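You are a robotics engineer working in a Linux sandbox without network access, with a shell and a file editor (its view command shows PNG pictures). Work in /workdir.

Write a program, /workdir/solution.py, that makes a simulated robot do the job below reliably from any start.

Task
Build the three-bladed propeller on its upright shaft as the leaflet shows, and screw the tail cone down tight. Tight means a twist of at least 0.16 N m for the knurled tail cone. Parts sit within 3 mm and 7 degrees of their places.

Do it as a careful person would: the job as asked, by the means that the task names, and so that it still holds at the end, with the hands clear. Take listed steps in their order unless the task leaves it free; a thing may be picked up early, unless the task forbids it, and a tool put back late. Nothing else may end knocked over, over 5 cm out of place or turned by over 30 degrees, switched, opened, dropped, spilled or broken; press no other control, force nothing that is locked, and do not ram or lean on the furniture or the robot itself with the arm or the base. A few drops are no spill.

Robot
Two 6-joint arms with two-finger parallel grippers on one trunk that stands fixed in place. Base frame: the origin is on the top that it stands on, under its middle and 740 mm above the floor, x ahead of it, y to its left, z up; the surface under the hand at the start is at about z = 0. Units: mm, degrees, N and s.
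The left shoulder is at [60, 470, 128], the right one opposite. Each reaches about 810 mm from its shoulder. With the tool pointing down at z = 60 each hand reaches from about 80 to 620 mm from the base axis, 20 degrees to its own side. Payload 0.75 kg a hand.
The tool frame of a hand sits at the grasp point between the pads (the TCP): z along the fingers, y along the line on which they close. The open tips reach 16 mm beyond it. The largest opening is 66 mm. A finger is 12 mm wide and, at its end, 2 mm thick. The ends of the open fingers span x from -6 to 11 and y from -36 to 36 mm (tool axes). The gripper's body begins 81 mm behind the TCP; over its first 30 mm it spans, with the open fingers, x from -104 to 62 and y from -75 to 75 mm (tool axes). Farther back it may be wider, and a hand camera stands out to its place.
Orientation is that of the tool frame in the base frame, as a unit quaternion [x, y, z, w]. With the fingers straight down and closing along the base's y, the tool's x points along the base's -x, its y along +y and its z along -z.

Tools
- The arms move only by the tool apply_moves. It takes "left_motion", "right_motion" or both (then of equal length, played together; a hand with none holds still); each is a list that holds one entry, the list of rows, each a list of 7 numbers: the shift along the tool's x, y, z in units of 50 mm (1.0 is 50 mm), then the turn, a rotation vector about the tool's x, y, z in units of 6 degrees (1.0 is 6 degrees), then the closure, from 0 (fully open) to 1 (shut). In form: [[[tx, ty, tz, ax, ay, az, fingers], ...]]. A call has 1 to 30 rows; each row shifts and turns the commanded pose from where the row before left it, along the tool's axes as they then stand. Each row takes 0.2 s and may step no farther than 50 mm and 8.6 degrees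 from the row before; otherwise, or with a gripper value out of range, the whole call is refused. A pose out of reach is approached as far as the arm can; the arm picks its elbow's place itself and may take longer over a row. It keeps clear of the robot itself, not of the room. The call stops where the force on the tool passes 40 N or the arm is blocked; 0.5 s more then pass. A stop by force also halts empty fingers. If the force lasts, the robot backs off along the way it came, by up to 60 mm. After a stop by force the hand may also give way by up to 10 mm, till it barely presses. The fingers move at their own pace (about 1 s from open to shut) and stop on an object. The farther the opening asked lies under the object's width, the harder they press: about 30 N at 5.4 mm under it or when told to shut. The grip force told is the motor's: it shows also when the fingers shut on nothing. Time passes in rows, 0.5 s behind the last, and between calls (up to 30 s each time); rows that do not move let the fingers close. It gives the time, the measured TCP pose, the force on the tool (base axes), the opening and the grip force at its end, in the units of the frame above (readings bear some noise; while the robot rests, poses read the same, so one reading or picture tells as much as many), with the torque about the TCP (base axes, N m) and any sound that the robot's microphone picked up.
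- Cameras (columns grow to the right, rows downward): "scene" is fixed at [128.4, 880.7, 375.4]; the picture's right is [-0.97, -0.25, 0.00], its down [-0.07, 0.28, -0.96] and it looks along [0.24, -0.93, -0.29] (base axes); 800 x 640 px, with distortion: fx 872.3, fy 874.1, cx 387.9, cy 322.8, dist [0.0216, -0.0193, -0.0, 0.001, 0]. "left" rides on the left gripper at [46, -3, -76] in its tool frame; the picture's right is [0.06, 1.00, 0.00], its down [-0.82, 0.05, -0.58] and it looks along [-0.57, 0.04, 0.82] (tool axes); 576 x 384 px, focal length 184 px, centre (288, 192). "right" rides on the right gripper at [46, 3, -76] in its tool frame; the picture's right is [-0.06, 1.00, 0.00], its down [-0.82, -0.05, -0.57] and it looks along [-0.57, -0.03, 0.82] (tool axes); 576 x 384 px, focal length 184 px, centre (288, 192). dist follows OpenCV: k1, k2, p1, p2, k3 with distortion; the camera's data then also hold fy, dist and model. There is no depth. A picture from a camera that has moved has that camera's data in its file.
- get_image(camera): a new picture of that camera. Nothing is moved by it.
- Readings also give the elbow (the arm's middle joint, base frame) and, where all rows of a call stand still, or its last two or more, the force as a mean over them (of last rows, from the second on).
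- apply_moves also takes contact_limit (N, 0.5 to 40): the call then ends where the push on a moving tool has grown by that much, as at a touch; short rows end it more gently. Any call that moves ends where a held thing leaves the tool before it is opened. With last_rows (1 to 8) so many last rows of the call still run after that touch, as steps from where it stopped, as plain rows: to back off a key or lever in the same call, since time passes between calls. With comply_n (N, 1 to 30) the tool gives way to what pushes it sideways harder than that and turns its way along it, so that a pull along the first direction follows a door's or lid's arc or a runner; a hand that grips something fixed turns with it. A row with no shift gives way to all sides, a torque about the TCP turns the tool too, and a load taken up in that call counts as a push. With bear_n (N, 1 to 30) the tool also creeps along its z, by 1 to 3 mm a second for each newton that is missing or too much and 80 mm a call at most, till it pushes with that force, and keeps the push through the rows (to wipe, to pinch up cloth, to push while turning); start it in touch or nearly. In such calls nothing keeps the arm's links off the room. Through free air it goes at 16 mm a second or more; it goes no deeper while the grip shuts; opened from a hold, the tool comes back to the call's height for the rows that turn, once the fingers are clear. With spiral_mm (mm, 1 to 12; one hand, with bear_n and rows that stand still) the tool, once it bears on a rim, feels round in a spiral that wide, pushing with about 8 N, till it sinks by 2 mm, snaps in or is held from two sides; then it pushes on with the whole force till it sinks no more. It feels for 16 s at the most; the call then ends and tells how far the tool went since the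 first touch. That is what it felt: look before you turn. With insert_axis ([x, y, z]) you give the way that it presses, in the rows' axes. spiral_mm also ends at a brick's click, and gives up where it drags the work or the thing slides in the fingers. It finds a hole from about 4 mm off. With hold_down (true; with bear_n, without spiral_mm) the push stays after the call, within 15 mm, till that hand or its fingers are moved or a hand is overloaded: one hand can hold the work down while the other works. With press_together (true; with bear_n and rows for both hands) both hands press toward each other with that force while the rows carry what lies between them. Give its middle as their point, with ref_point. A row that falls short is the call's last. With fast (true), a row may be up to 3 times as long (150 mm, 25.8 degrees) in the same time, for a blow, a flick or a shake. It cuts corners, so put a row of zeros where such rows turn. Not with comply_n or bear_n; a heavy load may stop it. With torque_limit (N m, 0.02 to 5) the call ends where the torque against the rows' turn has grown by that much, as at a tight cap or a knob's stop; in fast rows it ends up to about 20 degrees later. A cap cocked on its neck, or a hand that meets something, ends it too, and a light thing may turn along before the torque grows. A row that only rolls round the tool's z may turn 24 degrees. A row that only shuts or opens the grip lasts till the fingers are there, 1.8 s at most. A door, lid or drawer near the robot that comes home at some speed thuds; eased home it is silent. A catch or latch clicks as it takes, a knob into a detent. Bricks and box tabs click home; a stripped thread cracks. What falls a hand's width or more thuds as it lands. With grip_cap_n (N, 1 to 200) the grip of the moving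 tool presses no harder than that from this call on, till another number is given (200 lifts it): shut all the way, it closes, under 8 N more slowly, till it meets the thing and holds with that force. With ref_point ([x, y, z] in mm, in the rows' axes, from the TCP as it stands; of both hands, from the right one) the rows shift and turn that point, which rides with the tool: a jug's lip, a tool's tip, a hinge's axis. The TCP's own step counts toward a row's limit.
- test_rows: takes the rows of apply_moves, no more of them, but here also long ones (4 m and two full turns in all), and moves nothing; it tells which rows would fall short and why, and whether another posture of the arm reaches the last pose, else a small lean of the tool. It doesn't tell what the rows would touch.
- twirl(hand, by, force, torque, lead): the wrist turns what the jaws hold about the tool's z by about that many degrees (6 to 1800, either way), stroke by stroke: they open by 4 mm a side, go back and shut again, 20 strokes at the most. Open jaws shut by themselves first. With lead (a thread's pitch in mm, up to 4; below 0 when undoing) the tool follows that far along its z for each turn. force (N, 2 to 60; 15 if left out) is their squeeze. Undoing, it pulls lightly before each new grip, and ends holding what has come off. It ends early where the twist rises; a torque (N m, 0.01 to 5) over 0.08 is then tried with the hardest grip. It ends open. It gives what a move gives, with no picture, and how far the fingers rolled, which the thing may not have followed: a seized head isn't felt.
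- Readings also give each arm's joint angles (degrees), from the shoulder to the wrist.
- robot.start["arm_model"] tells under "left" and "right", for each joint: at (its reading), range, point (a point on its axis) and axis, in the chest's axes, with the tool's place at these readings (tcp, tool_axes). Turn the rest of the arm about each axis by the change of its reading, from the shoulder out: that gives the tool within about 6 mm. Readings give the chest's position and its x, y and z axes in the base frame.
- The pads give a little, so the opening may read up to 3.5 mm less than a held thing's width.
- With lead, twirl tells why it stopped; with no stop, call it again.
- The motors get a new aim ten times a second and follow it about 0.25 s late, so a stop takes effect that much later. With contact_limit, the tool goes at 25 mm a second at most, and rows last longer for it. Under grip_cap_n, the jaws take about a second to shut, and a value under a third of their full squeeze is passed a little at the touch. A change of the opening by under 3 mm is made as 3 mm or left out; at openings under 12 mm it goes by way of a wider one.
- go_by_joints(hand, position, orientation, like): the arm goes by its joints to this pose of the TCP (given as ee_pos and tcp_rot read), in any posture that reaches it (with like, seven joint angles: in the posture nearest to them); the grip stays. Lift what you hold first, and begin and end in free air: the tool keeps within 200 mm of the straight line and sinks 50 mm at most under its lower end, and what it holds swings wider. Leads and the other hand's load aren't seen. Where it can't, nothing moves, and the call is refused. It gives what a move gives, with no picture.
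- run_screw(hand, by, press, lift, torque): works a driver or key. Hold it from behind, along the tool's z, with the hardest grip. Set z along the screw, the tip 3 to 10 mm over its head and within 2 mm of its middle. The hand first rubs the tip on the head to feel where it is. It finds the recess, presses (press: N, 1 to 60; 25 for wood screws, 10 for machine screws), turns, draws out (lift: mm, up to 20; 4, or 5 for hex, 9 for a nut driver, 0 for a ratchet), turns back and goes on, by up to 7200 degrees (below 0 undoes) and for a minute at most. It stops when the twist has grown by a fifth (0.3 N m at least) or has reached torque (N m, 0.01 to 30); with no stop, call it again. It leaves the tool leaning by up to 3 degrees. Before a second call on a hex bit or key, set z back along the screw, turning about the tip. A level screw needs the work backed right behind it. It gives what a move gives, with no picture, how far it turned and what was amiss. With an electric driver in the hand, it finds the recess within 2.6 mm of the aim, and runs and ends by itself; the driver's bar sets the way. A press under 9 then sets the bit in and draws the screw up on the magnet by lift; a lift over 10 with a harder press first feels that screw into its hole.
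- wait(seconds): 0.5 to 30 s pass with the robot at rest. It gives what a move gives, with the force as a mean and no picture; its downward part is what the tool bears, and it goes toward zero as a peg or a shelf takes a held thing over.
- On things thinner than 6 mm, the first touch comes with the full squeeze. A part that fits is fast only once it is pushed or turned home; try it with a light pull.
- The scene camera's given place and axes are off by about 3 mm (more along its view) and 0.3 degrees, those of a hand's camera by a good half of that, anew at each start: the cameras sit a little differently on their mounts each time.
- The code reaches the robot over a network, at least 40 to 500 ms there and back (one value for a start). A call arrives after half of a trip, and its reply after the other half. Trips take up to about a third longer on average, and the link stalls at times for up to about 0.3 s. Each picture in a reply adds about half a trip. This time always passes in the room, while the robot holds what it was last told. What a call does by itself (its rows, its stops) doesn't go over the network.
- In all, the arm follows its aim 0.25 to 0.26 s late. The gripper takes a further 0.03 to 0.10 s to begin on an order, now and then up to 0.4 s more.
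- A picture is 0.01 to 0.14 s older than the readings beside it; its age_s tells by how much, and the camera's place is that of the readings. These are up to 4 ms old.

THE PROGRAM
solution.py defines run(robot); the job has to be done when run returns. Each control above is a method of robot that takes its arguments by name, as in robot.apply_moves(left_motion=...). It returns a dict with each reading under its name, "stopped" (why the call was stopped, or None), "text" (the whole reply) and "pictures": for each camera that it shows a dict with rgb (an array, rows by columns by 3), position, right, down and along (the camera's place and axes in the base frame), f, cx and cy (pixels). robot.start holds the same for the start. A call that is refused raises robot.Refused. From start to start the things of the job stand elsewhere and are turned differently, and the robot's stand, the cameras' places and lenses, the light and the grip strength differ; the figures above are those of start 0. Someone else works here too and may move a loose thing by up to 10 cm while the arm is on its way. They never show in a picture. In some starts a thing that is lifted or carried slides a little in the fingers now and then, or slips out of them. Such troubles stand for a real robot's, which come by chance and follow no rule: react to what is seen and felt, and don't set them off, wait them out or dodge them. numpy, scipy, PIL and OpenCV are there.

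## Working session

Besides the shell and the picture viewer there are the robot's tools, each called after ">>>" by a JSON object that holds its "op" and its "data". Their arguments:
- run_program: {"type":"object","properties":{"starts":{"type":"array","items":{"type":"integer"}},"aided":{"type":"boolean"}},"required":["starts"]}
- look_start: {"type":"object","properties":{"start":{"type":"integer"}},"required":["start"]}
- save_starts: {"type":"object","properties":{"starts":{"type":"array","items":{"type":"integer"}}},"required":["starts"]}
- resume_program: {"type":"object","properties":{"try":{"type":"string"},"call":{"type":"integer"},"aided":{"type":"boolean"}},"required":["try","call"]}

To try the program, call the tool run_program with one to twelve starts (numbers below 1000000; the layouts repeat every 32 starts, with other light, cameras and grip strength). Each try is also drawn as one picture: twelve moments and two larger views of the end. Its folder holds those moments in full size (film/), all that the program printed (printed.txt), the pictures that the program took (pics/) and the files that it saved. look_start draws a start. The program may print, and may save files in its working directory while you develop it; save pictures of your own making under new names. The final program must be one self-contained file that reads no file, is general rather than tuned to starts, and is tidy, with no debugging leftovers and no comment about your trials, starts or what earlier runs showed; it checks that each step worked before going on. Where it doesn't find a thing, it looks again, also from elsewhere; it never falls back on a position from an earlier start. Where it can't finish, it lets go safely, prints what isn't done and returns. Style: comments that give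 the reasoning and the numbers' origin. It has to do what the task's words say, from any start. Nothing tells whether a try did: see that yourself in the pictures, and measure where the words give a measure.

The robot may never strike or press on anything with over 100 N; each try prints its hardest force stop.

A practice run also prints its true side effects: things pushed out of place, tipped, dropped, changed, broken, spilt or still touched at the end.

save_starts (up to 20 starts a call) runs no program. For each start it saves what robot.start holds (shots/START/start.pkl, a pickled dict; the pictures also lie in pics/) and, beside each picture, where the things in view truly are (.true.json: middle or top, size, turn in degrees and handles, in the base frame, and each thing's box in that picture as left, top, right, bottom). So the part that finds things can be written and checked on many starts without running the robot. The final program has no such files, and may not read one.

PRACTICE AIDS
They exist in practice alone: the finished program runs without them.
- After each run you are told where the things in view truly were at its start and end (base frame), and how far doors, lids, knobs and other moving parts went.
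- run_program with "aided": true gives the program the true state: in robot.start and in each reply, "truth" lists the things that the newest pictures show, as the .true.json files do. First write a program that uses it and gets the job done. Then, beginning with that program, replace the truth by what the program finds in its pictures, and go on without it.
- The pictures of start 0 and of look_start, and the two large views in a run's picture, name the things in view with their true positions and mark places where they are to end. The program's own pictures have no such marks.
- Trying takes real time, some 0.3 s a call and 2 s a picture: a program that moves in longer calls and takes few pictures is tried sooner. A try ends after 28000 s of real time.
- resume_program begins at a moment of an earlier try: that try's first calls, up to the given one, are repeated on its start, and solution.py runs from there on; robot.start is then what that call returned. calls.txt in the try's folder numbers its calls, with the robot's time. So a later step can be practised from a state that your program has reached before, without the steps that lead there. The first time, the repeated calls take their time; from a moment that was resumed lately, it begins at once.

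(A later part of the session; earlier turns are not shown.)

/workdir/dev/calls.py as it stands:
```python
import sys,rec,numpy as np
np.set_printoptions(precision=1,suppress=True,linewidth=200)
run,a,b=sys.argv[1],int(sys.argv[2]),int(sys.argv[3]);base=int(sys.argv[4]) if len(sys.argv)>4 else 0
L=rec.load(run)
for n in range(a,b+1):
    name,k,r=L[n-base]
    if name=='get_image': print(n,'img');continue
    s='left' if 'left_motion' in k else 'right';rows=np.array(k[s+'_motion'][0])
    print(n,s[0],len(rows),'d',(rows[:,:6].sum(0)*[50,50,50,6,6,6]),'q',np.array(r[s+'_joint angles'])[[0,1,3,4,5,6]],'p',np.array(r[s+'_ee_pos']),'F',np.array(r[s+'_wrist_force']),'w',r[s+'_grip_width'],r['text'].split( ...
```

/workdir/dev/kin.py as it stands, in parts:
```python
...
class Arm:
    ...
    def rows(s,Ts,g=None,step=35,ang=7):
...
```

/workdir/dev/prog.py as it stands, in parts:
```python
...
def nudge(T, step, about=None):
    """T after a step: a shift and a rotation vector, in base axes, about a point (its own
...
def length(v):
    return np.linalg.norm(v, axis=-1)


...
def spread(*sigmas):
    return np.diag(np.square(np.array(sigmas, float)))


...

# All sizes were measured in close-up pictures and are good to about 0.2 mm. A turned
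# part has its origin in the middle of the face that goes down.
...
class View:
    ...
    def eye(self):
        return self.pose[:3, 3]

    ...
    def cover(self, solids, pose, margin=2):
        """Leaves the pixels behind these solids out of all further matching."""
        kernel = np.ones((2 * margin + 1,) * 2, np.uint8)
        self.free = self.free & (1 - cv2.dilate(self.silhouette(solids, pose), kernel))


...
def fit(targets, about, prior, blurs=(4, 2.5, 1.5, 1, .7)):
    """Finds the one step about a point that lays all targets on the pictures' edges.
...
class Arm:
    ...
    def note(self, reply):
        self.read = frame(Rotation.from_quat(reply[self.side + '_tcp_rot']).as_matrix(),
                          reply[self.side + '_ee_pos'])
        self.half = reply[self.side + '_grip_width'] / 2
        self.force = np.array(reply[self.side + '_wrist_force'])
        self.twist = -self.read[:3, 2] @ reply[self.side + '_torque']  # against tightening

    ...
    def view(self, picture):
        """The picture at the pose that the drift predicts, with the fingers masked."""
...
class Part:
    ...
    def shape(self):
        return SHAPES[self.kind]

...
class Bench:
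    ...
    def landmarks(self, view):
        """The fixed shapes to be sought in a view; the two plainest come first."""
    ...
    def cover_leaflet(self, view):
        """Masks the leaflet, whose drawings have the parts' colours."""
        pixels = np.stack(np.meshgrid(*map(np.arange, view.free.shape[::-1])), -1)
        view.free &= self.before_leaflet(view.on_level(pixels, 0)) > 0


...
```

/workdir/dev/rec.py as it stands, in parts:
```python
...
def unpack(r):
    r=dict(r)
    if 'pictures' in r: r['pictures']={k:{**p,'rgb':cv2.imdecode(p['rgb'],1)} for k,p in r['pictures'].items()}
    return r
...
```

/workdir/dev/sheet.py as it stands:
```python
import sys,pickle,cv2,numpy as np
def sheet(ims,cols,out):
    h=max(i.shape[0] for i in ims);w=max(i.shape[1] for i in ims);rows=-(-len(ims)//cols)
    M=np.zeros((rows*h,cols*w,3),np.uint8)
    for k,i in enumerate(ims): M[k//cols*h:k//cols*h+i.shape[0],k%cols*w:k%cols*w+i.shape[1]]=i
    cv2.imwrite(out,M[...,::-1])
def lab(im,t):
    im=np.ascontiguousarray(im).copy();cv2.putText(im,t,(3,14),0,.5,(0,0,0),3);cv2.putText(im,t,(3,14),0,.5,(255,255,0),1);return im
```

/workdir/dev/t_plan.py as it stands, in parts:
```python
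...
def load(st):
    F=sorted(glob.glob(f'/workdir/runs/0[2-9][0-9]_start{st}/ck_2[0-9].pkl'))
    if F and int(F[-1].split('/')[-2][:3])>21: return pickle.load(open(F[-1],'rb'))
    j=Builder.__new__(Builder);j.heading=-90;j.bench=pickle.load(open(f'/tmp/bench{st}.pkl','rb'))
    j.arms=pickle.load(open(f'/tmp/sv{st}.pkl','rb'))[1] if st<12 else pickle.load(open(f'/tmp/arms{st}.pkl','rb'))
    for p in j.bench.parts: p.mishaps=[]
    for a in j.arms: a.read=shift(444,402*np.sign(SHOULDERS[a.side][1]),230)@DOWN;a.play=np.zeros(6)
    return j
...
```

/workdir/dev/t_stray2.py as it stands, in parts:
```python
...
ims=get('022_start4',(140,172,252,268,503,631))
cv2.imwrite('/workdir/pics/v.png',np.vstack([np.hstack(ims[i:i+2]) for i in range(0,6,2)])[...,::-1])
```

```bash
cd /workdir && awk -F'[][ ]' '$2>=490 && $2<=725' runs/033_start83/log.txt | cut -c1-140 | grep -v "^.* stray" | head -150
```

```text
[490 835s] gauge 0.57 [-1.2  0.1 17.5] [0. 0. 0.]
[490 835s] picked True lean 2 grip 1
[490 835s] start_on
[493 835s] gauge 0.57 [-1.9  0.1 16.9] [ 0.2 -1.4 -0.1]
[495 835s] gauge 0.62 [-1.9 -0.  16.9] [ 0.5 -1.   0. ]
[504 868s] settle False [-0.5  2.3 -9.4 -1.6 -0.6 -0. ]
[505 868s] gauge 0.61 [-1.9 -0.1 17. ] [ 0.6 -0.9 -0. ]
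[505 868s] miss [ 1.1 -2.8 26.6  1.5  0.6  0.1]
[514 885s] settle False [-0.4  1.6 -5.3 -0.6 -0.4  0. ]
[515 885s] gauge 0.60 [-1.9  0.  17. ] [ 0.4 -1.  -0. ]
[515 885s] miss [ 0.9 -2.8 23.2  0.7  0.5 -0.1]
[523 901s] settle False [ 0.  -0.6 -0.2 -4.2 -1.8  0.4]
[524 901s] gauge 0.62 [-1.6 -0.  18.1] [ 0.5  0.6 -0. ]
[524 901s] miss [-0.5  2.2 16.7  2.7  1.7 -0.3]
[526 904s] STOP stopped in row 3 (left hand): the force on the tool passed its limit at 40 N (the readings are from after the stop); the com
[526 904s] TROUBLE stopped in row 3 (left hand): the force on the tool passed its limit at 40 N (the readings are from after the stop)
[526 904s] RECOVER cone 0
[526 904s] CHECKPOINT 526 recover
[528 908s] PUT ASIDE
[542 908s] hub 0.3 -> -90.5
[542 908s] on_stack cone 0.10 [0.2 0.6 9.3 1.7 0.1 0.3]
[542 908s] stack []
[567 908s] stock board [316. -22.] leaflet [ -0.02 521.03]
[567 908s]     cone 0.64 [182.3 -31.8  -0.4] tilt 3.1 xhead -2.7 zhead -61
[567 908s] CHECKPOINT 567 cone
[568 908s] === PLAN cone right cost 2.0 at [182. -32.  -0.] lean 3 grip 0
[576 908s] sight cone 0.55 [182.8 -32.3   1.3] tilt 0.2 xhead 0.0 zhead -11
[577 908s] === PLAN cone right cost 0.2 at [183. -32.   1.] lean 0 grip 0
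[584 1000s] grip right 0 -> 15.35 33.1
[586 1000s] gauge 0.38 [ 0.7 -0.2 17.4] [0. 0. 0.]
[586 1000s] picked True lean 1 grip 1
[586 1000s] start_on
[589 1000s] gauge 0.60 [ 0.8 -0.1 17.4] [-0.1  0.3  0. ]
[592 1000s] gauge 0.57 [ 0.9 -0.1 17.3] [-0.   0.1  0.1]
[592 1000s] miss [ 0.5 -0.3 16.6 -0.5  0.5 -0.2]
[593 1017s] miss [ 0.2  0.1 16.3 -0.5  0.5 -0.2]
[594 1018s] miss [ 0.5  0.4 14.7 -0.6  0.5 -0.2]
[595 1019s] miss [-0.1  0.2 11.5 -0.9  0.7 -0.2]
[596 1021s] miss [-0.5  0.4  9.1 -1.1  0.9 -0.2]
[597 1022s] miss [-0.5  0.4  9.  -1.1  0.9 -0.2]
[598 1024s] miss [-0.5  0.4  9.  -1.   1.  -0.2]
[599 1024s] gauge 0.56 [ 1.  -0.1 17.3] [-0.9 -0.5 -0.1]
[599 1024s] miss [-0.2  0.2  8.9 -0.5  0.2 -0. ]
[605 1024s] hub -0.4 -> -90.9
[605 1024s] cone 8.38 score 0.58 [ 0.42 -0.1 ] hand [ 0.71 -0.01 18.15]
[606 1036s] grip right 0 -> 15.4 33.4
[608 1044s] roll False 149.9 twist 0.037 F [4.8, 8.0, 7.6]
[612 1044s] hub -0.0 -> -90.9
[612 1044s] cone 7.35 score 0.56 [0.14 0.28] hand [-0.15  1.1  18.42]
[616 1058s] settle False [ 0.3  0.3  0.9  1.3 -1.  -0.1]
[617 1060s] grip right 0 -> 15.3 33.4
[619 1068s] roll False 150.0 twist 0.051 F [3.0, 3.2, 7.5]
[623 1068s] hub -0.0 -> -90.9
[623 1068s] cone 6.59 score 0.58 [0.29 0.22] hand [-1.01 -0.94 18.72]
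[626 1080s] grip right 0 -> 15.2 33.0
[628 1088s] roll False 150.2 twist 0.000 F [1.7, 2.4, 4.4]
[632 1088s] hub 0.0 -> -90.9
[632 1088s] cone 5.38 score 0.59 [0.24 0.27] hand [-1.09  0.19 18.39]
[636 1103s] settle False [ 0.6 -0.8 -0.3  0.6 -0.3  0.1]
[637 1104s] grip right 0 -> 15.45 33.0
[638 1111s] roll False 150.4 twist 0.015 F [-1.4, -1.8, -0.3]
[642 1111s] hub -0.1 -> -91.0
[642 1111s] cone 4.35 score 0.58 [0.1  0.15] hand [-0.35 -0.61 18.33]
[643 1120s] grip right 0 -> 15.2 32.7
[644 1126s] roll False 150.4 twist 0.079 F [0.3, 0.4, 1.0]
[648 1126s] hub 0.1 -> -90.9
[648 1126s] cone 3.37 score 0.61 [0.2  0.15] hand [-0.18 -1.5  17.98]
[652 1141s] settle False [ 0.7  0.4  2.7  0.1 -0.3 -0. ]
[653 1143s] grip right 0 -> 15.25 33.2
[654 1149s] roll False 150.1 twist 0.108 F [-3.4, -9.7, 0.2]
[658 1149s] TROUBLE the cone is not on the shaft
[658 1149s] RECOVER cone 1
[658 1149s] CHECKPOINT 658 recover
[668 1149s] hub -4.3 -> -95.2
[668 1149s] on_stack cone 0.28 [-0.5 -3.  -2.5 -5.1  1.1  0.2]
[668 1149s] stack []
[694 1149s] stock board [316. -22.] leaflet [ -0.02 521.03]
[694 1149s]     cone 0.23 [258.3  -4.5  57.6] tilt 103.5 xhead 172.9 zhead -4
[694 1149s] CHECKPOINT 694 toothed half
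[694 1149s] RETAKE toothed half
[705 1237s] grip right 0 -> 25.75 32.8
[706 1238s] miss [ 4.  -2.9  0.4 -0.  -0.3 -0.4]
[707 1238s] gauge 0.44 [ 3.8 -0.3 19.7] [0. 0. 0.]
[707 1238s] miss [ 3.  -3.9  1.   0.6 -2.7 -0.4]
[708 1241s] miss [ 3.5 -3.4  1.1 -0.  -0.3 -0.1]
[709 1241s] gauge 0.46 [ 4.  -0.3 19.6] [ 0.  -0.3  0. ]
[709 1241s] miss [ 3.1 -4.   1.1  0.  -0.6 -0.1]
[710 1241s] hub 9.6 -> -85.6
[712 1241s] hub -2.3 -> -87.9
[714 1241s] hub -1.3 -> -89.2
[722 1241s] hub -1.6 -> -90.8
[722 1241s] on_stack toothed half 0.40 [ 0.7 -2.6 -0.5  2.2  6.4 -1.9]
[722 1241s] NOT IN PLACE dowelled half
[722 1241s] NOT IN PLACE vane
[722 1241s] stack []
[722 1241s] TROUBLE a part has come off the stack
[722 1241s] RECOVER vane 0
[722 1241s] CHECKPOINT 722 recover
```

```bash
cd /workdir/dev && python calls.py 033_start83 512 530 | cut -c1-220; grep -n "locate" ../runs/033_start83/log.txt | head -40 | cut -c1-120
```

```text
512 l 5 d [ 0.2  0.1 -0.6 -0.1 -0.2  0. ] q [ 60.8  47.   32.6   4.7  99.  148.5] p [319.2 -26.5 144.6] F [-0.7  0.6  1.5] w 30.4 
513 l 5 d [-0.  -0.   0.6 -0.1 -0.1 -0. ] q [ 60.8  47.   32.    4.5  99.4 148.5] p [319.8 -26.2 146.7] F [-7.9 15.6 -3.7] w 30.4 
514 l 5 d [ 0.1  0.3  0.6 -0.2 -0.2  0. ] q [ 60.8  47.9  30.7   4.8 100.3 148.5] p [319.  -27.1 145.5] F [-10.9  21.7  -6.9] w 30.4 
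515 img
516 l 5 d [-0.1 -0.3 -2.4 -0.1 -0.6  0.1] q [ 60.8  49.8  28.3   4.4 101.9 148.5] p [320.4 -27.3 139.3] F [  5.6 -10.4   3.2] w 30.4 
517 l 5 d [ 0.2  0.1  0.1 -0.2 -0.2  0. ] q [ 60.8  49.8  26.    4.7 103.5 148.5] p [319.4 -27.3 150.4] F [-2.6  5.7  0.9] w 30.4 
518 l 5 d [-0.2 -0.2 -0.9 -0.  -0.3  0. ] q [ 60.8  51.4  24.    4.3 104.6 149. ] p [321.  -27.7 144.9] F [ 3.6 -8.   2.9] w 30.4 
519 l 5 d [ 0.3  0.   0.3 -0.3 -0.4  0.3] q [ 60.8  52.6  20.9   4.7 106.6 148.7] p [319.8 -27.9 149. ] F [-9.8 17.4 -4.6] w 30.4 
520 l 5 d [-0.2 -0.4 -0.5 -0.1 -0.5  0.2] q [ 60.9  55.6  17.5   4.3 108.6 148.7] p [321.3 -27.8 136.7] F [ 3.7 -6.6  5.6] w 30.4 
521 l 5 d [ 0.  -0.1  0.9 -0.3 -0.4  0.2] q [ 60.9  56.2  13.6   4.5 111.  148.8] p [320.  -27.4 150.4] F [-1.3  3.7  2. ] w 30.4 
522 l 5 d [-0.6 -0.4 -1.1  0.1 -0.3  0.3] q [ 60.9  57.9  12.2   4.2 112.4 148.4] p [319.6 -25.1 139.8] F [ 0.9 -1.1  1.6] w 30.4 
523 l 5 d [-0.1 -0.1  0.9 -0.1 -0.1 -0.1] q [ 60.9  57.   14.    4.2 111.5 148.3] p [319.6 -25.  140.1] F [-3.6  5.7 -0.5] w 30.4 
524 img
525 l 4 d [ 0.5  1.4 -1.1  1.8  2.5 -0.9] q [ 61.1  48.3  32.    3.9  99.8 148.4] p [318.  -25.5 134. ] F [ 12.1 -22.6   9.9] w 30.4 
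526 l 5 d [-0.4  0.3  0.5  0.   0.  -0. ] q [ 61.2  48.1  32.6   3.8  99.4 148.8] p [318.  -25.6 133.7] F [ 11.1 -21.4  11.5] w 30.4 
527 l 1 d [ 2.1 -0.5 -5.3  0.1  1.2  0.1] q [ 61.   48.7  31.    4.1 100.5 148.5] p [318.3 -25.6 135.3] F [-10.   17.6  -7.6] w 30.4 
528 l 7 d [  0.3   1.6 -22.5   0.9   1.9   0.4] q [ 61.   46.6  31.7   4.6  99.7 148.2] p [317.5 -26.8 153.4] F [-0.8  1.3 -4.1] w 30.4 
529 l 16 d [ 91.5 105.8 103.8  -4.8   4.2  86.6] q [75.  34.9 69.4  3.7 74.4 73.7] p [182.  -31.4  66.7] F [-0.1  1.4  0.9] w 30.4 
530 l 11 d [-1.   1.2 38.  -0.5  0.1 -0.3] q [75.  37.9 71.5  3.7 69.7 73.7] p [181.8 -32.9  29. ] F [-1.   3.1  0.4] w 30.4 
```

```bash
cd /workdir/dev && python - <<'F'
import pickle,numpy as np
from prog import *
np.set_printoptions(precision=2,suppress=True,linewidth=200)
out=pickle.load(open('/tmp/short.pkl','rb'))
E=[o for o in out if o[1]<45]
print(len(E))
tau=np.array([o[7] for o in E]);dq=np.array([o[8] for o in E]);q=np.array([o[4] for o in E])
F=np.array([o[6] for o in E])
for i in range(6):
    X=np.c_[tau,np.ones(len(E))]
    c=np.linalg.lstsq(X,dq[:,i],rcond=None)[0];c1=np.polyfit(tau[:,i],dq[:,i],1)
    print(i,'sd',dq[:,i].std().round(2),'own',c1,(dq[:,i]-np.polyval(c1,tau[:,i])).std().round(2),'all',c,(dq[:,i]-X@c).std().round(2))
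F
```

```text
894
0 sd 0.24 own [-0.03  0.05] 0.24 all [-0.03  0.02 -0.01 -0.17 -0.01 -0.39  0.05] 0.24
1 sd 0.39 own [0.02 0.09] 0.39 all [-0.15 -0.37  0.09  0.13  0.18 -0.26 -0.01] 0.34
2 sd 0.38 own [-0.04  0.05] 0.37 all [ 0.1   0.05 -0.18 -0.13  0.2  -0.14  0.02] 0.36
3 sd 0.42 own [ 0.02 -0.11] 0.42 all [-0.09 -0.02 -0.01  0.02  0.05  0.2  -0.13] 0.42
4 sd 0.27 own [-0.04 -0.07] 0.26 all [-0.03  0.    0.08  0.02 -0.17  0.07 -0.05] 0.26
5 sd 0.33 own [-1.24  0.07] 0.32 all [ 0.    0.01  0.01 -0.05 -0.04 -1.21  0.08] 0.32
```

```bash
cd /workdir/dev && python calls.py 033_start83 643 660 | cut -c1-220; cat > t_pic.py <<'F'
# t_pic.py RUN n n n : whole raw pictures
import sys,rec,cv2
from sheet import sheet
L=rec.load(sys.argv[1]);ims=[]
for n in map(int,sys.argv[2:]):
    p=list(rec.unpack(L[n][2])['pictures'].values())[0]['rgb'].copy()
    p=cv2.resize(p,None,fx=1.5,fy=1.5,interpolation=cv2.INTER_CUBIC);cv2.putText(p,str(n),(5,20),0,.7,(255,255,0),2);ims.append(p)
sheet(ims,2,'/workdir/pics/v.png')
F
python t_pic.py 033_start83 642 648 658 668
```

```text
643 r 3 d [0. 0. 0. 0. 0. 0.] q [  60.3   33.7   60.    -0.3   85.2 -149. ] p [318.  -19.7 125.1] F [-0.4  0.1  0.6] w 30.4 
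644 r 30 d [  0.   0.   0.   0.   0. 300.] q [ 60.2  33.7  60.1  -0.3  85.1 150.2] p [318.5 -20.  124.6] F [0.3 0.4 1. ] w 30.4 
645 r 1 d [-0.  -0.   2.   0.   0.  -0.3] q [ 60.2  33.7  60.1  -0.2  85.1 150.5] p [318.5 -20.  124.6] F [-1.7 -4.1 -0.7] w 30.4 
646 r 3 d [0. 0. 0. 0. 0. 0.] q [ 60.2  33.7  60.1  -0.2  85.3 150.5] p [318.3 -20.3 124.8] F [-2.1 -3.8 -3.1] w 42.4 
647 r 14 d [   0.     0.     0.     0.     0.  -299.7] q [  60.2   33.7   60.3   -0.4   85.2 -148.9] p [318.5 -20.9 123.8] F [-3.5 -7.1 -3.3] w 42.4 
648 img
649 r 5 d [-0.5  0.7 -0.3  0.1  0.3  0. ] q [  60.2   33.7   60.6   -0.3   84.4 -149.3] p [319.1 -19.3 122.5] F [ 4.5  7.4 -0.1] w 42.4 
650 r 5 d [-0.8  0.4 -1.2 -0.2 -0.1 -0. ] q [  60.2   33.2   61.1   -0.4   84.6 -149.3] p [318.2 -21.9 124.6] F [-0.2 -1.3 -2. ] w 42.4 
651 r 5 d [ 0.3 -0.4 -0.2  0.2  0.3  0. ] q [  60.2   33.1   61.3   -0.5   84.  -149.3] p [318.8 -21.  123.6] F [ 8.3 14.4  3.2] w 42.4 
652 r 5 d [-0.2 -0.1 -0.7  0.1  0.1 -0. ] q [  60.2   33.1   61.7   -0.3   83.8 -149.3] p [317.7 -21.1 122.3] F [ 4.9  6.9 -0.5] w 42.4 
653 r 3 d [0. 0. 0. 0. 0. 0.] q [  60.4   33.1   61.7   -0.3   83.9 -149.3] p [316.5 -20.7 122.4] F [5.1 8.9 0.2] w 30.5 
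654 r 30 d [  0.   0.   0.   0.   0. 300.] q [ 59.7  33.3  61.4  -0.5  84.8 150.1] p [321.2 -26.3 121.9] F [-3.4 -9.7  0.2] w 30.5 
655 r 1 d [-5.4  3.1  1.7  0.3 -1.1 -0.1] q [ 59.7  33.3  61.5  -0.5  84.8 150.4] p [321.1 -26.3 121.9] F [ -5.5 -10.5  -7.8] w 30.5 
656 r 3 d [0. 0. 0. 0. 0. 0.] q [ 59.7  33.3  61.3  -0.5  85.4 150.4] p [320.5 -27.3 122.7] F [-5.3 -8.4 -4.9] w 41.5 
657 r 14 d [   0.     0.     0.     0.     0.  -299.4] q [  59.7   33.2   61.1   -0.7   85.2 -148.7] p [321.5 -26.5 123.5] F [4.6 8.7 1. ] w 41.5 
658 img
659 l 1 d [ 0.4 -0.2  0.5  0.2  0.2 -0.1] q [ 9.7  6.3 82.4  0.7 91.8  9.9] p [444.3 401.8 227. ] F [ 0.2  0.6 -0.4] w 66.0 
660 r 1 d [-0.6  1.4 -1.6 -0.   0.1  0.1] q [  59.7   33.2   61.2   -0.7   85.2 -149.3] p [321.4 -26.6 123.5] F [6.3 9.8 1.7] w 41.5 
```

View /workdir/pics/v.png

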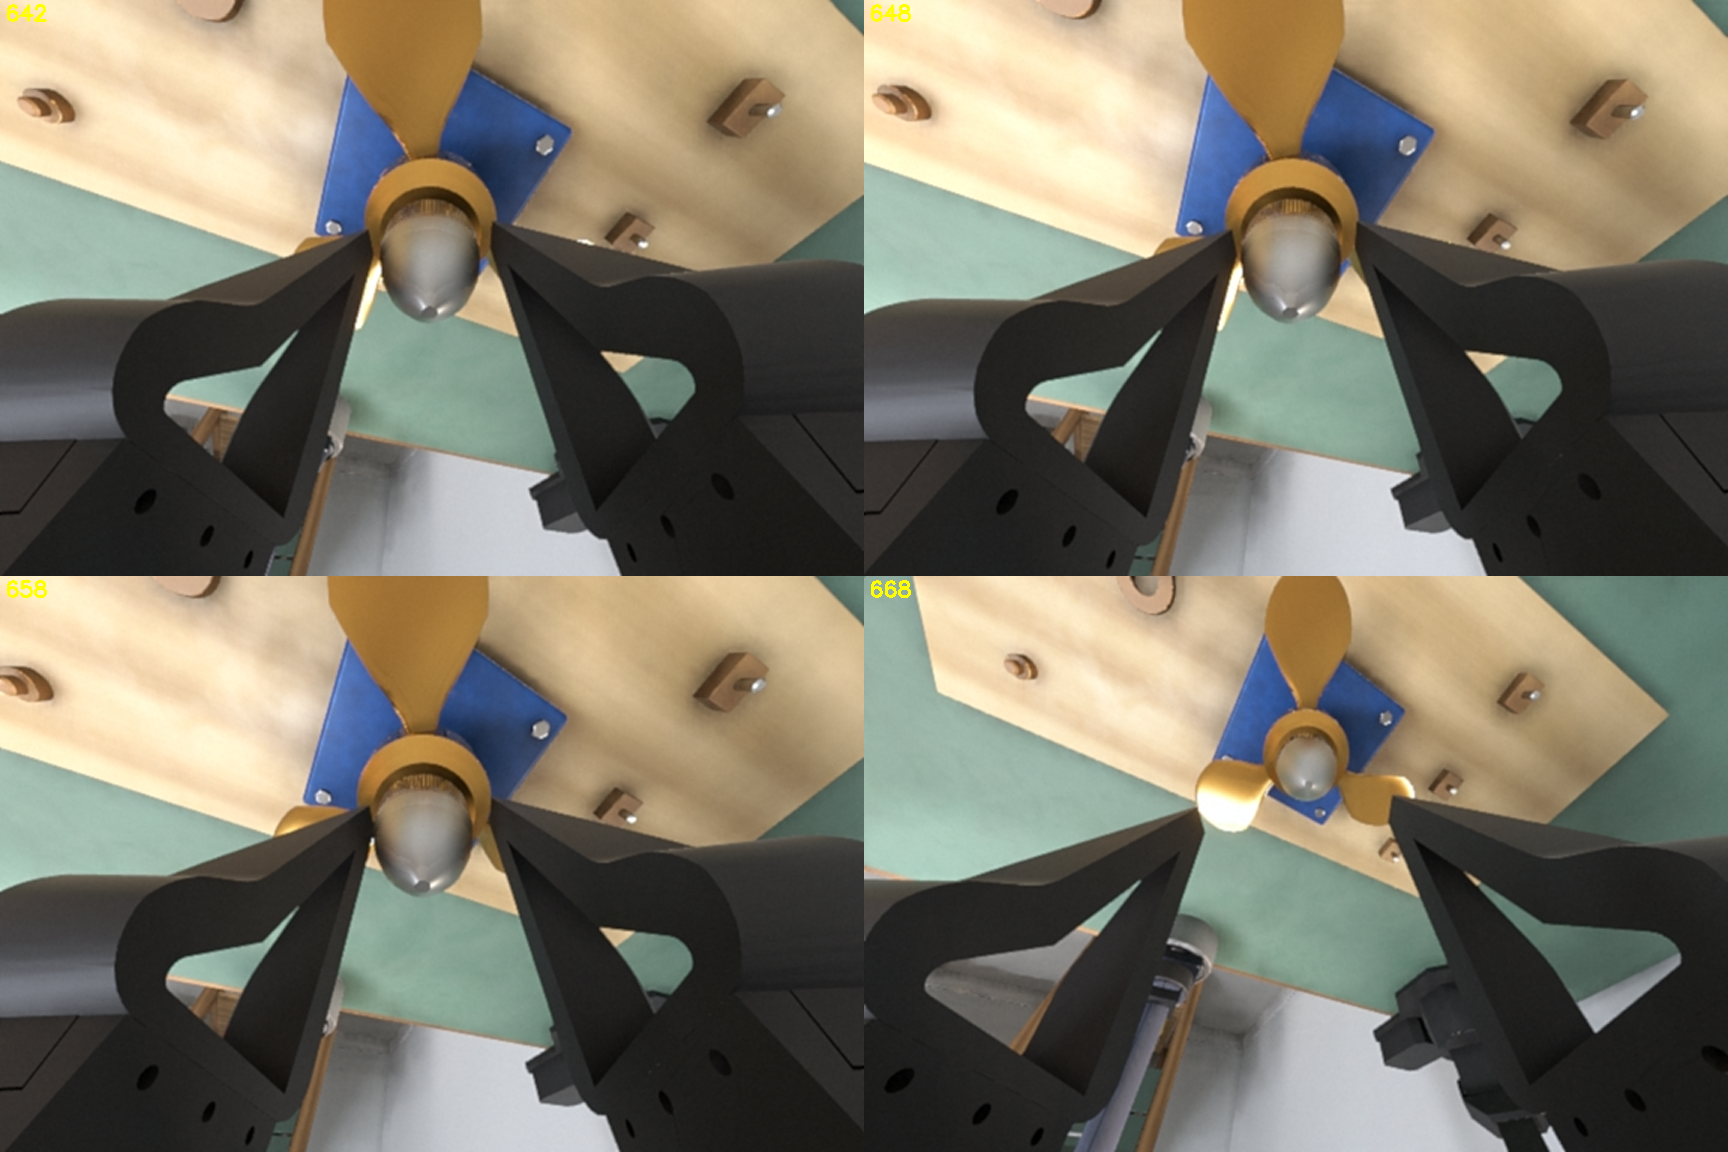

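```bash
cd /workdir/dev && cat > t_snug.py <<'F'
import sys,rec,glob,numpy as np,re
from prog import *
np.set_printoptions(precision=2,suppress=True,linewidth=220)
for f in sorted(f.split('/')[-1] for r in sys.argv[1:] for f in glob.glob(f'/workdir/runs/{r}_start*')):
    L=rec.load(f);s_=[];st=[]
    for n,(name,k,r) in enumerate(L):
        if name!='apply_moves':continue
        s='left' if 'left_motion' in k else 'right';rows=np.array(k[s+'_motion'][0])[:,:6]*[50,50,50,6,6,6]
        R=Rotation.from_quat(r[s+'_tcp_rot']).as_matrix();tw=-R[:,2]@r[s+'_torque']
        if 'torque_limit' in k:
            p=np.array([x for x in L[:n] if x[0]=='apply_moves'][-1][2][s+'_ee_pos'])
            st.append(f"{length((r[s+'_ee_pos']-p)[:2]):.0f}{'!' if r['stopped'] else ''}")
        if len(rows)==3 and abs(rows[0,5]-1)<.01: s_.append(round(tw*100))
    print(f[-2:],' '.join(st),'|',*s_)
F
python t_snug.py 028 029 031 033
```

```text
11 1 0 1 1 1 1 0 0! | 15 31 33 31 33
13 1 1 2 2 1 1 1 1! | 18 31 31 33 29 25 24 22 18 23 21 22 29 23 31 36
14 0 1 1 1 1 1 1 1! | 23 41 37
15 1 1 1 0 0 0 0 0! | 18 28 26 31 34 36
16 0 1 1 1 1 0 1 1! | 21 20 22 8 10 13 20 23 32 27 31 34
17 1 1 1 0 1 1 1 0! | 24 25 26 20 26 28 33 31 38
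18 2 2 1 1 2 2 1 1! | 25 34 26 34
19 0 1 1 2 1 1 0 1! | 20 27 28 34 38
20 0 2 1 1 0 1 1 2! | 27 36 42
21 1 1 1 3 1 2 2 0! | 17 9 24 24 32 38 36
22 1 1 1 1 1 1 2 1! | 21 22 24 30 31 26 40 40
23 1 1 0 1 1 1 0 0! | 21 35 35
32 0 0 1 2 2 1 1 1! | 23 35 48
33  |
34 1 2 1 0 1 2 2 1! | 14 22 22 20 24 27 32 32 37
36 0 0 1 1 1 1 2 2! | 22 28 33 35
39 1 0 0 0 1 0 1 1! | 10 14 19 23 15 25 25 32 23 34 38
44 0 1 1 3 1 2 2 2! | 18 31 33 31 28 35
56 1 2 2 3 1 0 1 1! | 26 31 28 29 26 9 12 18 15 23 23 25 33 36
58 2 1 1 2 1 1 1 1! | 27 36 36
59 0 0 0 1 0 0 0 1! | 13 27 24 22 22 17 18 14 20 17 20 23 24 25 32 33 33
61 0 0 0 1 2 2 1 1! | 13 34 33
62 1 1 1 1 1 1 0 2! | 19 30 31 23 27 22 19 18 16 21 21 23 33 35
63 0 0 0 1 1 1 1 0! | 19 34 33
64 1 0 1 0 0 1 1 1! | 17 33 36
65  |
66 1 0 1 1 1 1 1 1! | 20 34 46
67 2 1 2 1 2 0 1 0! | 25 21 10 12 16 13 21 16 23 32 34 31 31 35
68 0 0 1 1 1 1 0 2! | 11 37 33
69 0 0 2 0 4 1 0 4! | 23 23 13 23 13 8 20 18 22 19 26 26 29 28 31 30 34 36
70 0 0 0 1 0 0 0 1! | 12 34 36
71 0 0 0 0 0 0 1 0! | 19 37 45
72 0 0 0 0 1 0 1 1! | 15 35 36
73 1 2 1 1 1 1 1 0! | 19 19 27 31 32 38 38
74 1 0 1 1 2 0 1 3! | 11 24 20 20 24 29 29 31 30 35 34
76 0 0 1 1 0 1 0 1! | 16 28 30 33 31 33
78 1 1 1 2 1 2 1 1! | 25 28 28 31 29 35 33
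79 0 1 0 0 0 1 1 2! | 12 34 33
80 0 1 1 2 2 2 2 2! | 19 34 34
81 0 0 0 0 0 1 0 2! | 19 19 20 22 30 27 39 34
82 0 1 2 1 2 1 1 2! | 29 32 33
83 1 2 0 1 1 7 |
84 0 0 1 0 0 0 0 3! | 14 21 22 20 22 26 26 29 35 28 35
85 0 0 0 0 0 0 1 0! | 17 40 46
86 1 1 1 1 0 0 0 1! | 23 31 28 39 39
87 0 2 0 1 0 0 0 0! | 19 32 30 28 23 23 16 22 19 19 16 28 33 35
88 2 1 0 2 1 1 0 2! | 23 37 32 37
89 1 2 1 2 1 2 0 3! | 17 15 17 25 22 21 26 34 32
```

```bash
cd /workdir && grep -n "\.board" src/*.py | wc -l; cd dev && cat > t_block.py <<'F'
import sys,pickle,glob,re
import prog,rec
from prog import *
def slide(bench,view):
    m=bench.landmarks(view);on_block,on_board=m[1:3],[m[0],*m[3:]]
    about=bench.board[:3,3];prior=spread(2,2,1.5,.4,.4,.4);blurs=(6,4,2.5,1.5,1,.7)
    step,sa,information=fit(on_board,about,prior,blurs)
    doubt=np.linalg.inv(information+np.linalg.inv(prior))+spread(.3,.3,.3,.1,.1,.1)
    for t in on_block:t.pose=nudge(t.pose,step)
    D=spread(4,4,0,0,0,3)
    s,sb,ib=fit(on_block,about,doubt+D,blurs)
    d=D@np.linalg.solve(doubt+D,s)
    C=doubt+np.linalg.inv(ib+np.eye(6)*1e-3)
    P=np.ix_([0,1,5],[0,1,5]);post=np.linalg.inv(np.linalg.inv(C)[P])
    return d[[0,1,5]],np.sqrt(np.diag(post)),sa,sb
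def one(run):
    out=[];L=rec.load(run);cks=list(map(int,re.findall(r'CHECKPOINT (\d+)',open(f'/workdir/runs/{run}/log.txt').read())))
    for a,b in zip(cks,cks[1:]+[len(L)]):
        j=pickle.load(open(f'/workdir/runs/{run}/ck_{min(b,cks[-1])}.pkl','rb'))
        for n in range(a,b):
            name,k,r=L[n]
            if name=='apply_moves':
                for arm in j.arms: arm.note(r)
            if name!='get_image':continue
            arm=next(x for x in j.arms if x.side==k['camera']);view=arm.view(rec.unpack(r)['pictures'][arm.side])
            dist=length((view.eye-j.bench.board[:3,3])[:2])
            if dist>130: continue
            for p in j.bench.stack: view.cover(p.shape.solids,p.pose,3)
            j.bench.cover_leaflet(view)
            out.append((run,n,dist,*slide(j.bench,view)))
    return out
if __name__=='__main__':
    from multiprocessing import Pool
    cv2.setNumThreads(1)
    with Pool(2) as p: res=sum(p.map(one,sorted(f.split('/')[-1] for r in sys.argv[1:] for f in glob.glob(f'/workdir/runs/{r}*'))),[])
    pickle.dump(res,open('/tmp/block.pkl','wb'))
F
export OMP_NUM_THREADS=1 OPENBLAS_NUM_THREADS=1; time python t_block.py 033_ && python - <<'F'
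import pickle,numpy as np,collections
np.set_printoptions(precision=1,suppress=True,linewidth=220)
res=pickle.load(open('/tmp/block.pkl','rb'))
G=collections.defaultdict(list)
for r in res:G[r[0]].append(r)
for k,v in G.items():
    d=np.array([r[3] for r in v]);print(k,len(v),'median',np.median(d,0),'mad',1.48*np.median(abs(d-np.median(d,0)),0).round(2),'sigma',np.median([r[4] for r in v],0).round(2),'shares',np.percentile([r[5:] for r in v],[0,50],axis=0).round(2).tolist())
    for r in v:
        if np.linalg.norm(r[3]/(1.2,1.2,.6))>1: print('    ',r[1],round(r[2]),r[3],r[4],'%.2f %.2f'%r[5:])
F
```

```text
36
033_start78 102 median [ 0.1 -0.1  0. ] mad [0.2 0.2 0. ] sigma [0.5 0.9 0.3] shares [[0.44, 0.0], [0.72, 0.77]]
033_start79 76 median [ 0.1 -0.1 -0. ] mad [0.1 0.2 0. ] sigma [0.5 0.6 0.3] shares [[0.51, 0.0], [0.75, 0.77]]
     115 78 [ 0.6  1.9 -0.1] [0.8 0.8 0.7] 0.68 0.87
     298 122 [ 0.9 -0.7 -0.6] [1.4 0.8 1.2] 0.72 0.88
033_start80 96 median [-0.1 -0.  -0. ] mad [0.2 0.1 0.1] sigma [0.5 0.6 0.3] shares [[0.61, 0.54], [0.78, 0.85]]
     176 42 [-0.2  3.5  0. ] [0.6 1.5 0.3] 0.73 0.89
     197 42 [-0.6  1.4 -0.1] [0.6 1.6 0.3] 0.78 0.86
033_start81 73 median [-0.  -0.1 -0. ] mad [0.1 0.2 0.1] sigma [0.5 0.6 0.3] shares [[0.51, 0.5], [0.75, 0.78]]
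033_start82 89 median [ 0.2 -0.2 -0. ] mad [0.2 0.2 0.1] sigma [0.5 0.7 0.3] shares [[0.53, 0.0], [0.73, 0.7]]
     328 89 [ 0.6  0.4 -0.6] [0.8 2.  0.8] 0.86 0.18
     558 45 [ 1.2 -1.9 -1.7] [0.4 0.5 0.3] 0.70 0.66
     570 113 [ 1.2 -1.6 -1.5] [1.2 1.  1.2] 0.71 0.71
     572 42 [ 1.6 -1.9 -1.9] [0.5 0.5 0.4] 0.74 0.81
033_start83 140 median [ 0.  -0.2 -0.1] mad [0.3 0.5 0.2] sigma [0.5 0.7 0.4] shares [[0.55, 0.0], [0.74, 0.63]]
     493 45 [-0.2 -1.6  0.1] [0.5 1.2 0.3] 0.63 0.86
     658 46 [ 2.6 -4.5 -4.4] [0.5 0.5 0.4] 0.56 0.54
     664 112 [ 1.1 -4.8 -2.8] [2.9 2.6 3.5] 0.73 0.59
     666 88 [ 2.8 -4.4 -4.4] [0.7 0.5 0.6] 0.72 0.74
     668 44 [ 2.7 -4.5 -4.5] [0.5 0.5 0.4] 0.74 0.82
     675 112 [ 2.7 -4.  -4.4] [0.4 0.8 0.4] 0.74 0.73
     677 114 [ 2.3 -4.  -4.2] [0.6 0.9 0.7] 0.76 0.85
     698 38 [ 2.6 -4.7 -4.4] [0.4 0.5 0.3] 0.79 0.72
     700 40 [ 2.5 -4.5 -4.4] [0.4 0.6 0.3] 0.65 0.55
     702 41 [ 2.6 -4.7 -4.4] [0.4 0.6 0.4] 0.66 0.51
     707 40 [ 2.6 -4.5 -4.4] [0.4 0.7 0.4] 0.58 0.45
     709 36 [ 2.6 -4.6 -4.4] [0.4 0.7 0.4] 0.64 0.43
     710 36 [ 2.6 -4.6 -4.4] [0.4 0.7 0.4] 0.65 0.43
     712 35 [ 2.5 -4.5 -4.5] [0.4 0.8 0.4] 0.58 0.46
     714 35 [ 2.5 -4.4 -4.5] [0.5 0.8 0.4] 0.55 0.48
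     720 123 [ 0.9 -2.4 -2.1] [2.1 2.  2.6] 0.74 0.46
     722 45 [ 2.6 -4.6 -4.4] [0.4 0.5 0.3] 0.75 0.58
     726 119 [ 2.2 -3.6 -3.5] [1.5 1.2 1.6] 0.74 0.25
     728 109 [ 2.7 -4.  -4.5] [0.4 0.8 0.4] 0.76 0.57
     730 45 [ 2.5 -4.7 -4.4] [0.4 0.5 0.3] 0.78 0.58
     734 72 [ 2.6 -4.5 -4.5] [0.5 0.8 0.5] 0.81 0.57
     736 50 [ 2.4 -4.5 -4.4] [0.4 0.5 0.3] 0.74 0.62
     738 87 [ 2.6 -4.9 -4.6] [0.7 0.6 0.5] 0.76 0.60
     749 94 [ 2.2 -4.5 -4.3] [0.4 0.6 0.3] 0.79 0.41
     751 119 [ 2.4 -4.2 -4.2] [0.7 0.8 0.7] 0.83 0.66
     759 102 [ 3.6 -3.5 -2.8] [1.6 1.7 2.3] 0.72 0.28
     761 89 [ 2.4 -4.3 -4.6] [1.  1.  1.1] 0.69 0.35
     766 107 [ 2.5 -4.5 -4.5] [0.7 1.  0.3] 0.75 0.65
     768 82 [ 2.2 -4.9 -4.6] [0.6 0.8 0.3] 0.76 0.62
     770 42 [ 2.5 -4.2 -4.5] [0.5 0.8 0.3] 0.69 0.60
     776 111 [ 2.6 -3.9 -4.4] [0.4 0.8 0.4] 0.74 0.54
     778 114 [ 2.3 -3.9 -4.1] [0.7 1.1 0.8] 0.75 0.77
     799 43 [ 2.8 -4.  -4.2] [0.6 0.9 0.5] 0.79 0.56
     801 97 [ 2.5 -4.5 -4.4] [0.9 0.7 0.5] 0.61 0.24
     806 107 [ 2.5 -4.6 -4.4] [0.8 0.5 0.4] 0.69 0.38
     808 121 [ 2.3 -4.  -4.5] [0.7 0.8 0.8] 0.69 0.25
     810 46 [ 2.6 -4.  -4.5] [0.5 0.5 0.3] 0.71 0.50
     814 83 [ 2.6 -4.2 -4.1] [0.5 0.8 0.6] 0.79 0.44
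     816 92 [ 2. -4. -4.] [0.8 0.8 1. ] 0.76 0.41
     818 129 [ 2.3 -4.4 -4.1] [1.1 0.9 1.2] 0.71 0.21
     827 120 [ 2.6 -4.5 -4.4] [0.4 0.7 0.4] 0.81 0.57
     842 41 [ 2.4 -4.4 -4.3] [0.4 0.5 0.3] 0.76 0.51
     844 74 [ 2.6 -4.  -4.5] [0.4 0.6 0.3] 0.72 0.45
     849 120 [ 2.4 -4.3 -4.5] [0.9 0.7 0.5] 0.68 0.26
     851 109 [ 2.4 -4.  -4.4] [0.4 0.9 0.3] 0.69 0.33
     853 46 [ 2.3 -4.3 -4.3] [0.4 0.5 0.3] 0.78 0.50
     857 72 [ 2.5 -4.6 -4.5] [0.5 0.8 0.5] 0.81 0.58
     859 52 [ 2.4 -4.5 -4.3] [0.4 0.5 0.3] 0.73 0.56
     861 88 [ 2.5 -4.8 -4.5] [0.7 0.6 0.5] 0.78 0.44
     872 94 [ 2.3 -4.8 -4.3] [0.4 0.6 0.3] 0.70 0.32
     874 120 [ 2.4 -4.1 -4.2] [0.7 0.8 0.7] 0.83 0.63
033_start84 93 median [ 0.  -0.1 -0. ] mad [0.1 0.2 0. ] sigma [0.5 0.6 0.3] shares [[0.56, 0.45], [0.74, 0.77]]
033_start85 105 median [ 0. -0.  0.] mad [0.1 0.1 0.1] sigma [0.5 0.7 0.3] shares [[0.51, 0.0], [0.76, 0.74]]
     461 58 [-0.9 -0.   1.2] [0.7 1.4 0.6] 0.81 0.33
     570 119 [ 0.5 -0.8  0.4] [2.7 2.7 1.1] 0.88 0.49
033_start86 90 median [-0.1  0.1  0. ] mad [0.1 0.2 0. ] sigma [0.5 0.7 0.3] shares [[0.64, 0.0], [0.77, 0.85]]
033_start87 126 median [ 0.3 -0.1 -0. ] mad [0.3 0.3 0.1] sigma [0.5 0.6 0.3] shares [[0.43, 0.0], [0.71, 0.75]]
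     382 42 [ 1.1 -0.4 -0.4] [0.6 0.8 0.7] 0.43 0.55
     450 122 [ 0.1 -1.   0.6] [1.2 2.  2.1] 0.48 0.75
     700 114 [ 0.7 -1.2 -0.1] [1.4 2.6 1.5] 0.82 0.73
     706 116 [ 0.9 -1.6  0. ] [1.5 1.8 1.5] 0.54 0.74
     885 110 [ 0.9 -0.7 -0.3] [0.7 1.5 0.6] 0.80 0.86
033_start88 87 median [ 0.  -0.1 -0. ] mad [0.2 0.3 0.1] sigma [0.5 0.7 0.3] shares [[0.51, 0.0], [0.78, 0.82]]
     58 39 [ 0.5  1.  -0.2] [0.4 0.5 0.2] 0.56 0.69
     62 46 [-0.4  1.4 -0. ] [0.4 0.5 0.2] 0.51 0.66
     93 36 [ 0.2 -1.4 -0. ] [0.4 0.5 0.2] 0.55 0.75
     97 35 [ 0.3 -1.6 -0.1] [0.4 0.5 0.2] 0.55 0.75
     105 35 [-0.  -1.6  0. ] [0.4 0.5 0.2] 0.54 0.74
     125 119 [-0.7  1.7 -0.2] [0.7 0.7 0.6] 0.52 0.52
033_start89 93 median [0.  0.1 0. ] mad [0.1 0.1 0.1] sigma [0.5 0.5 0.3] shares [[0.61, 0.0], [0.79, 0.81]]
real	0m36.485s
user	1m6.672s
sys	0m2.802s
```

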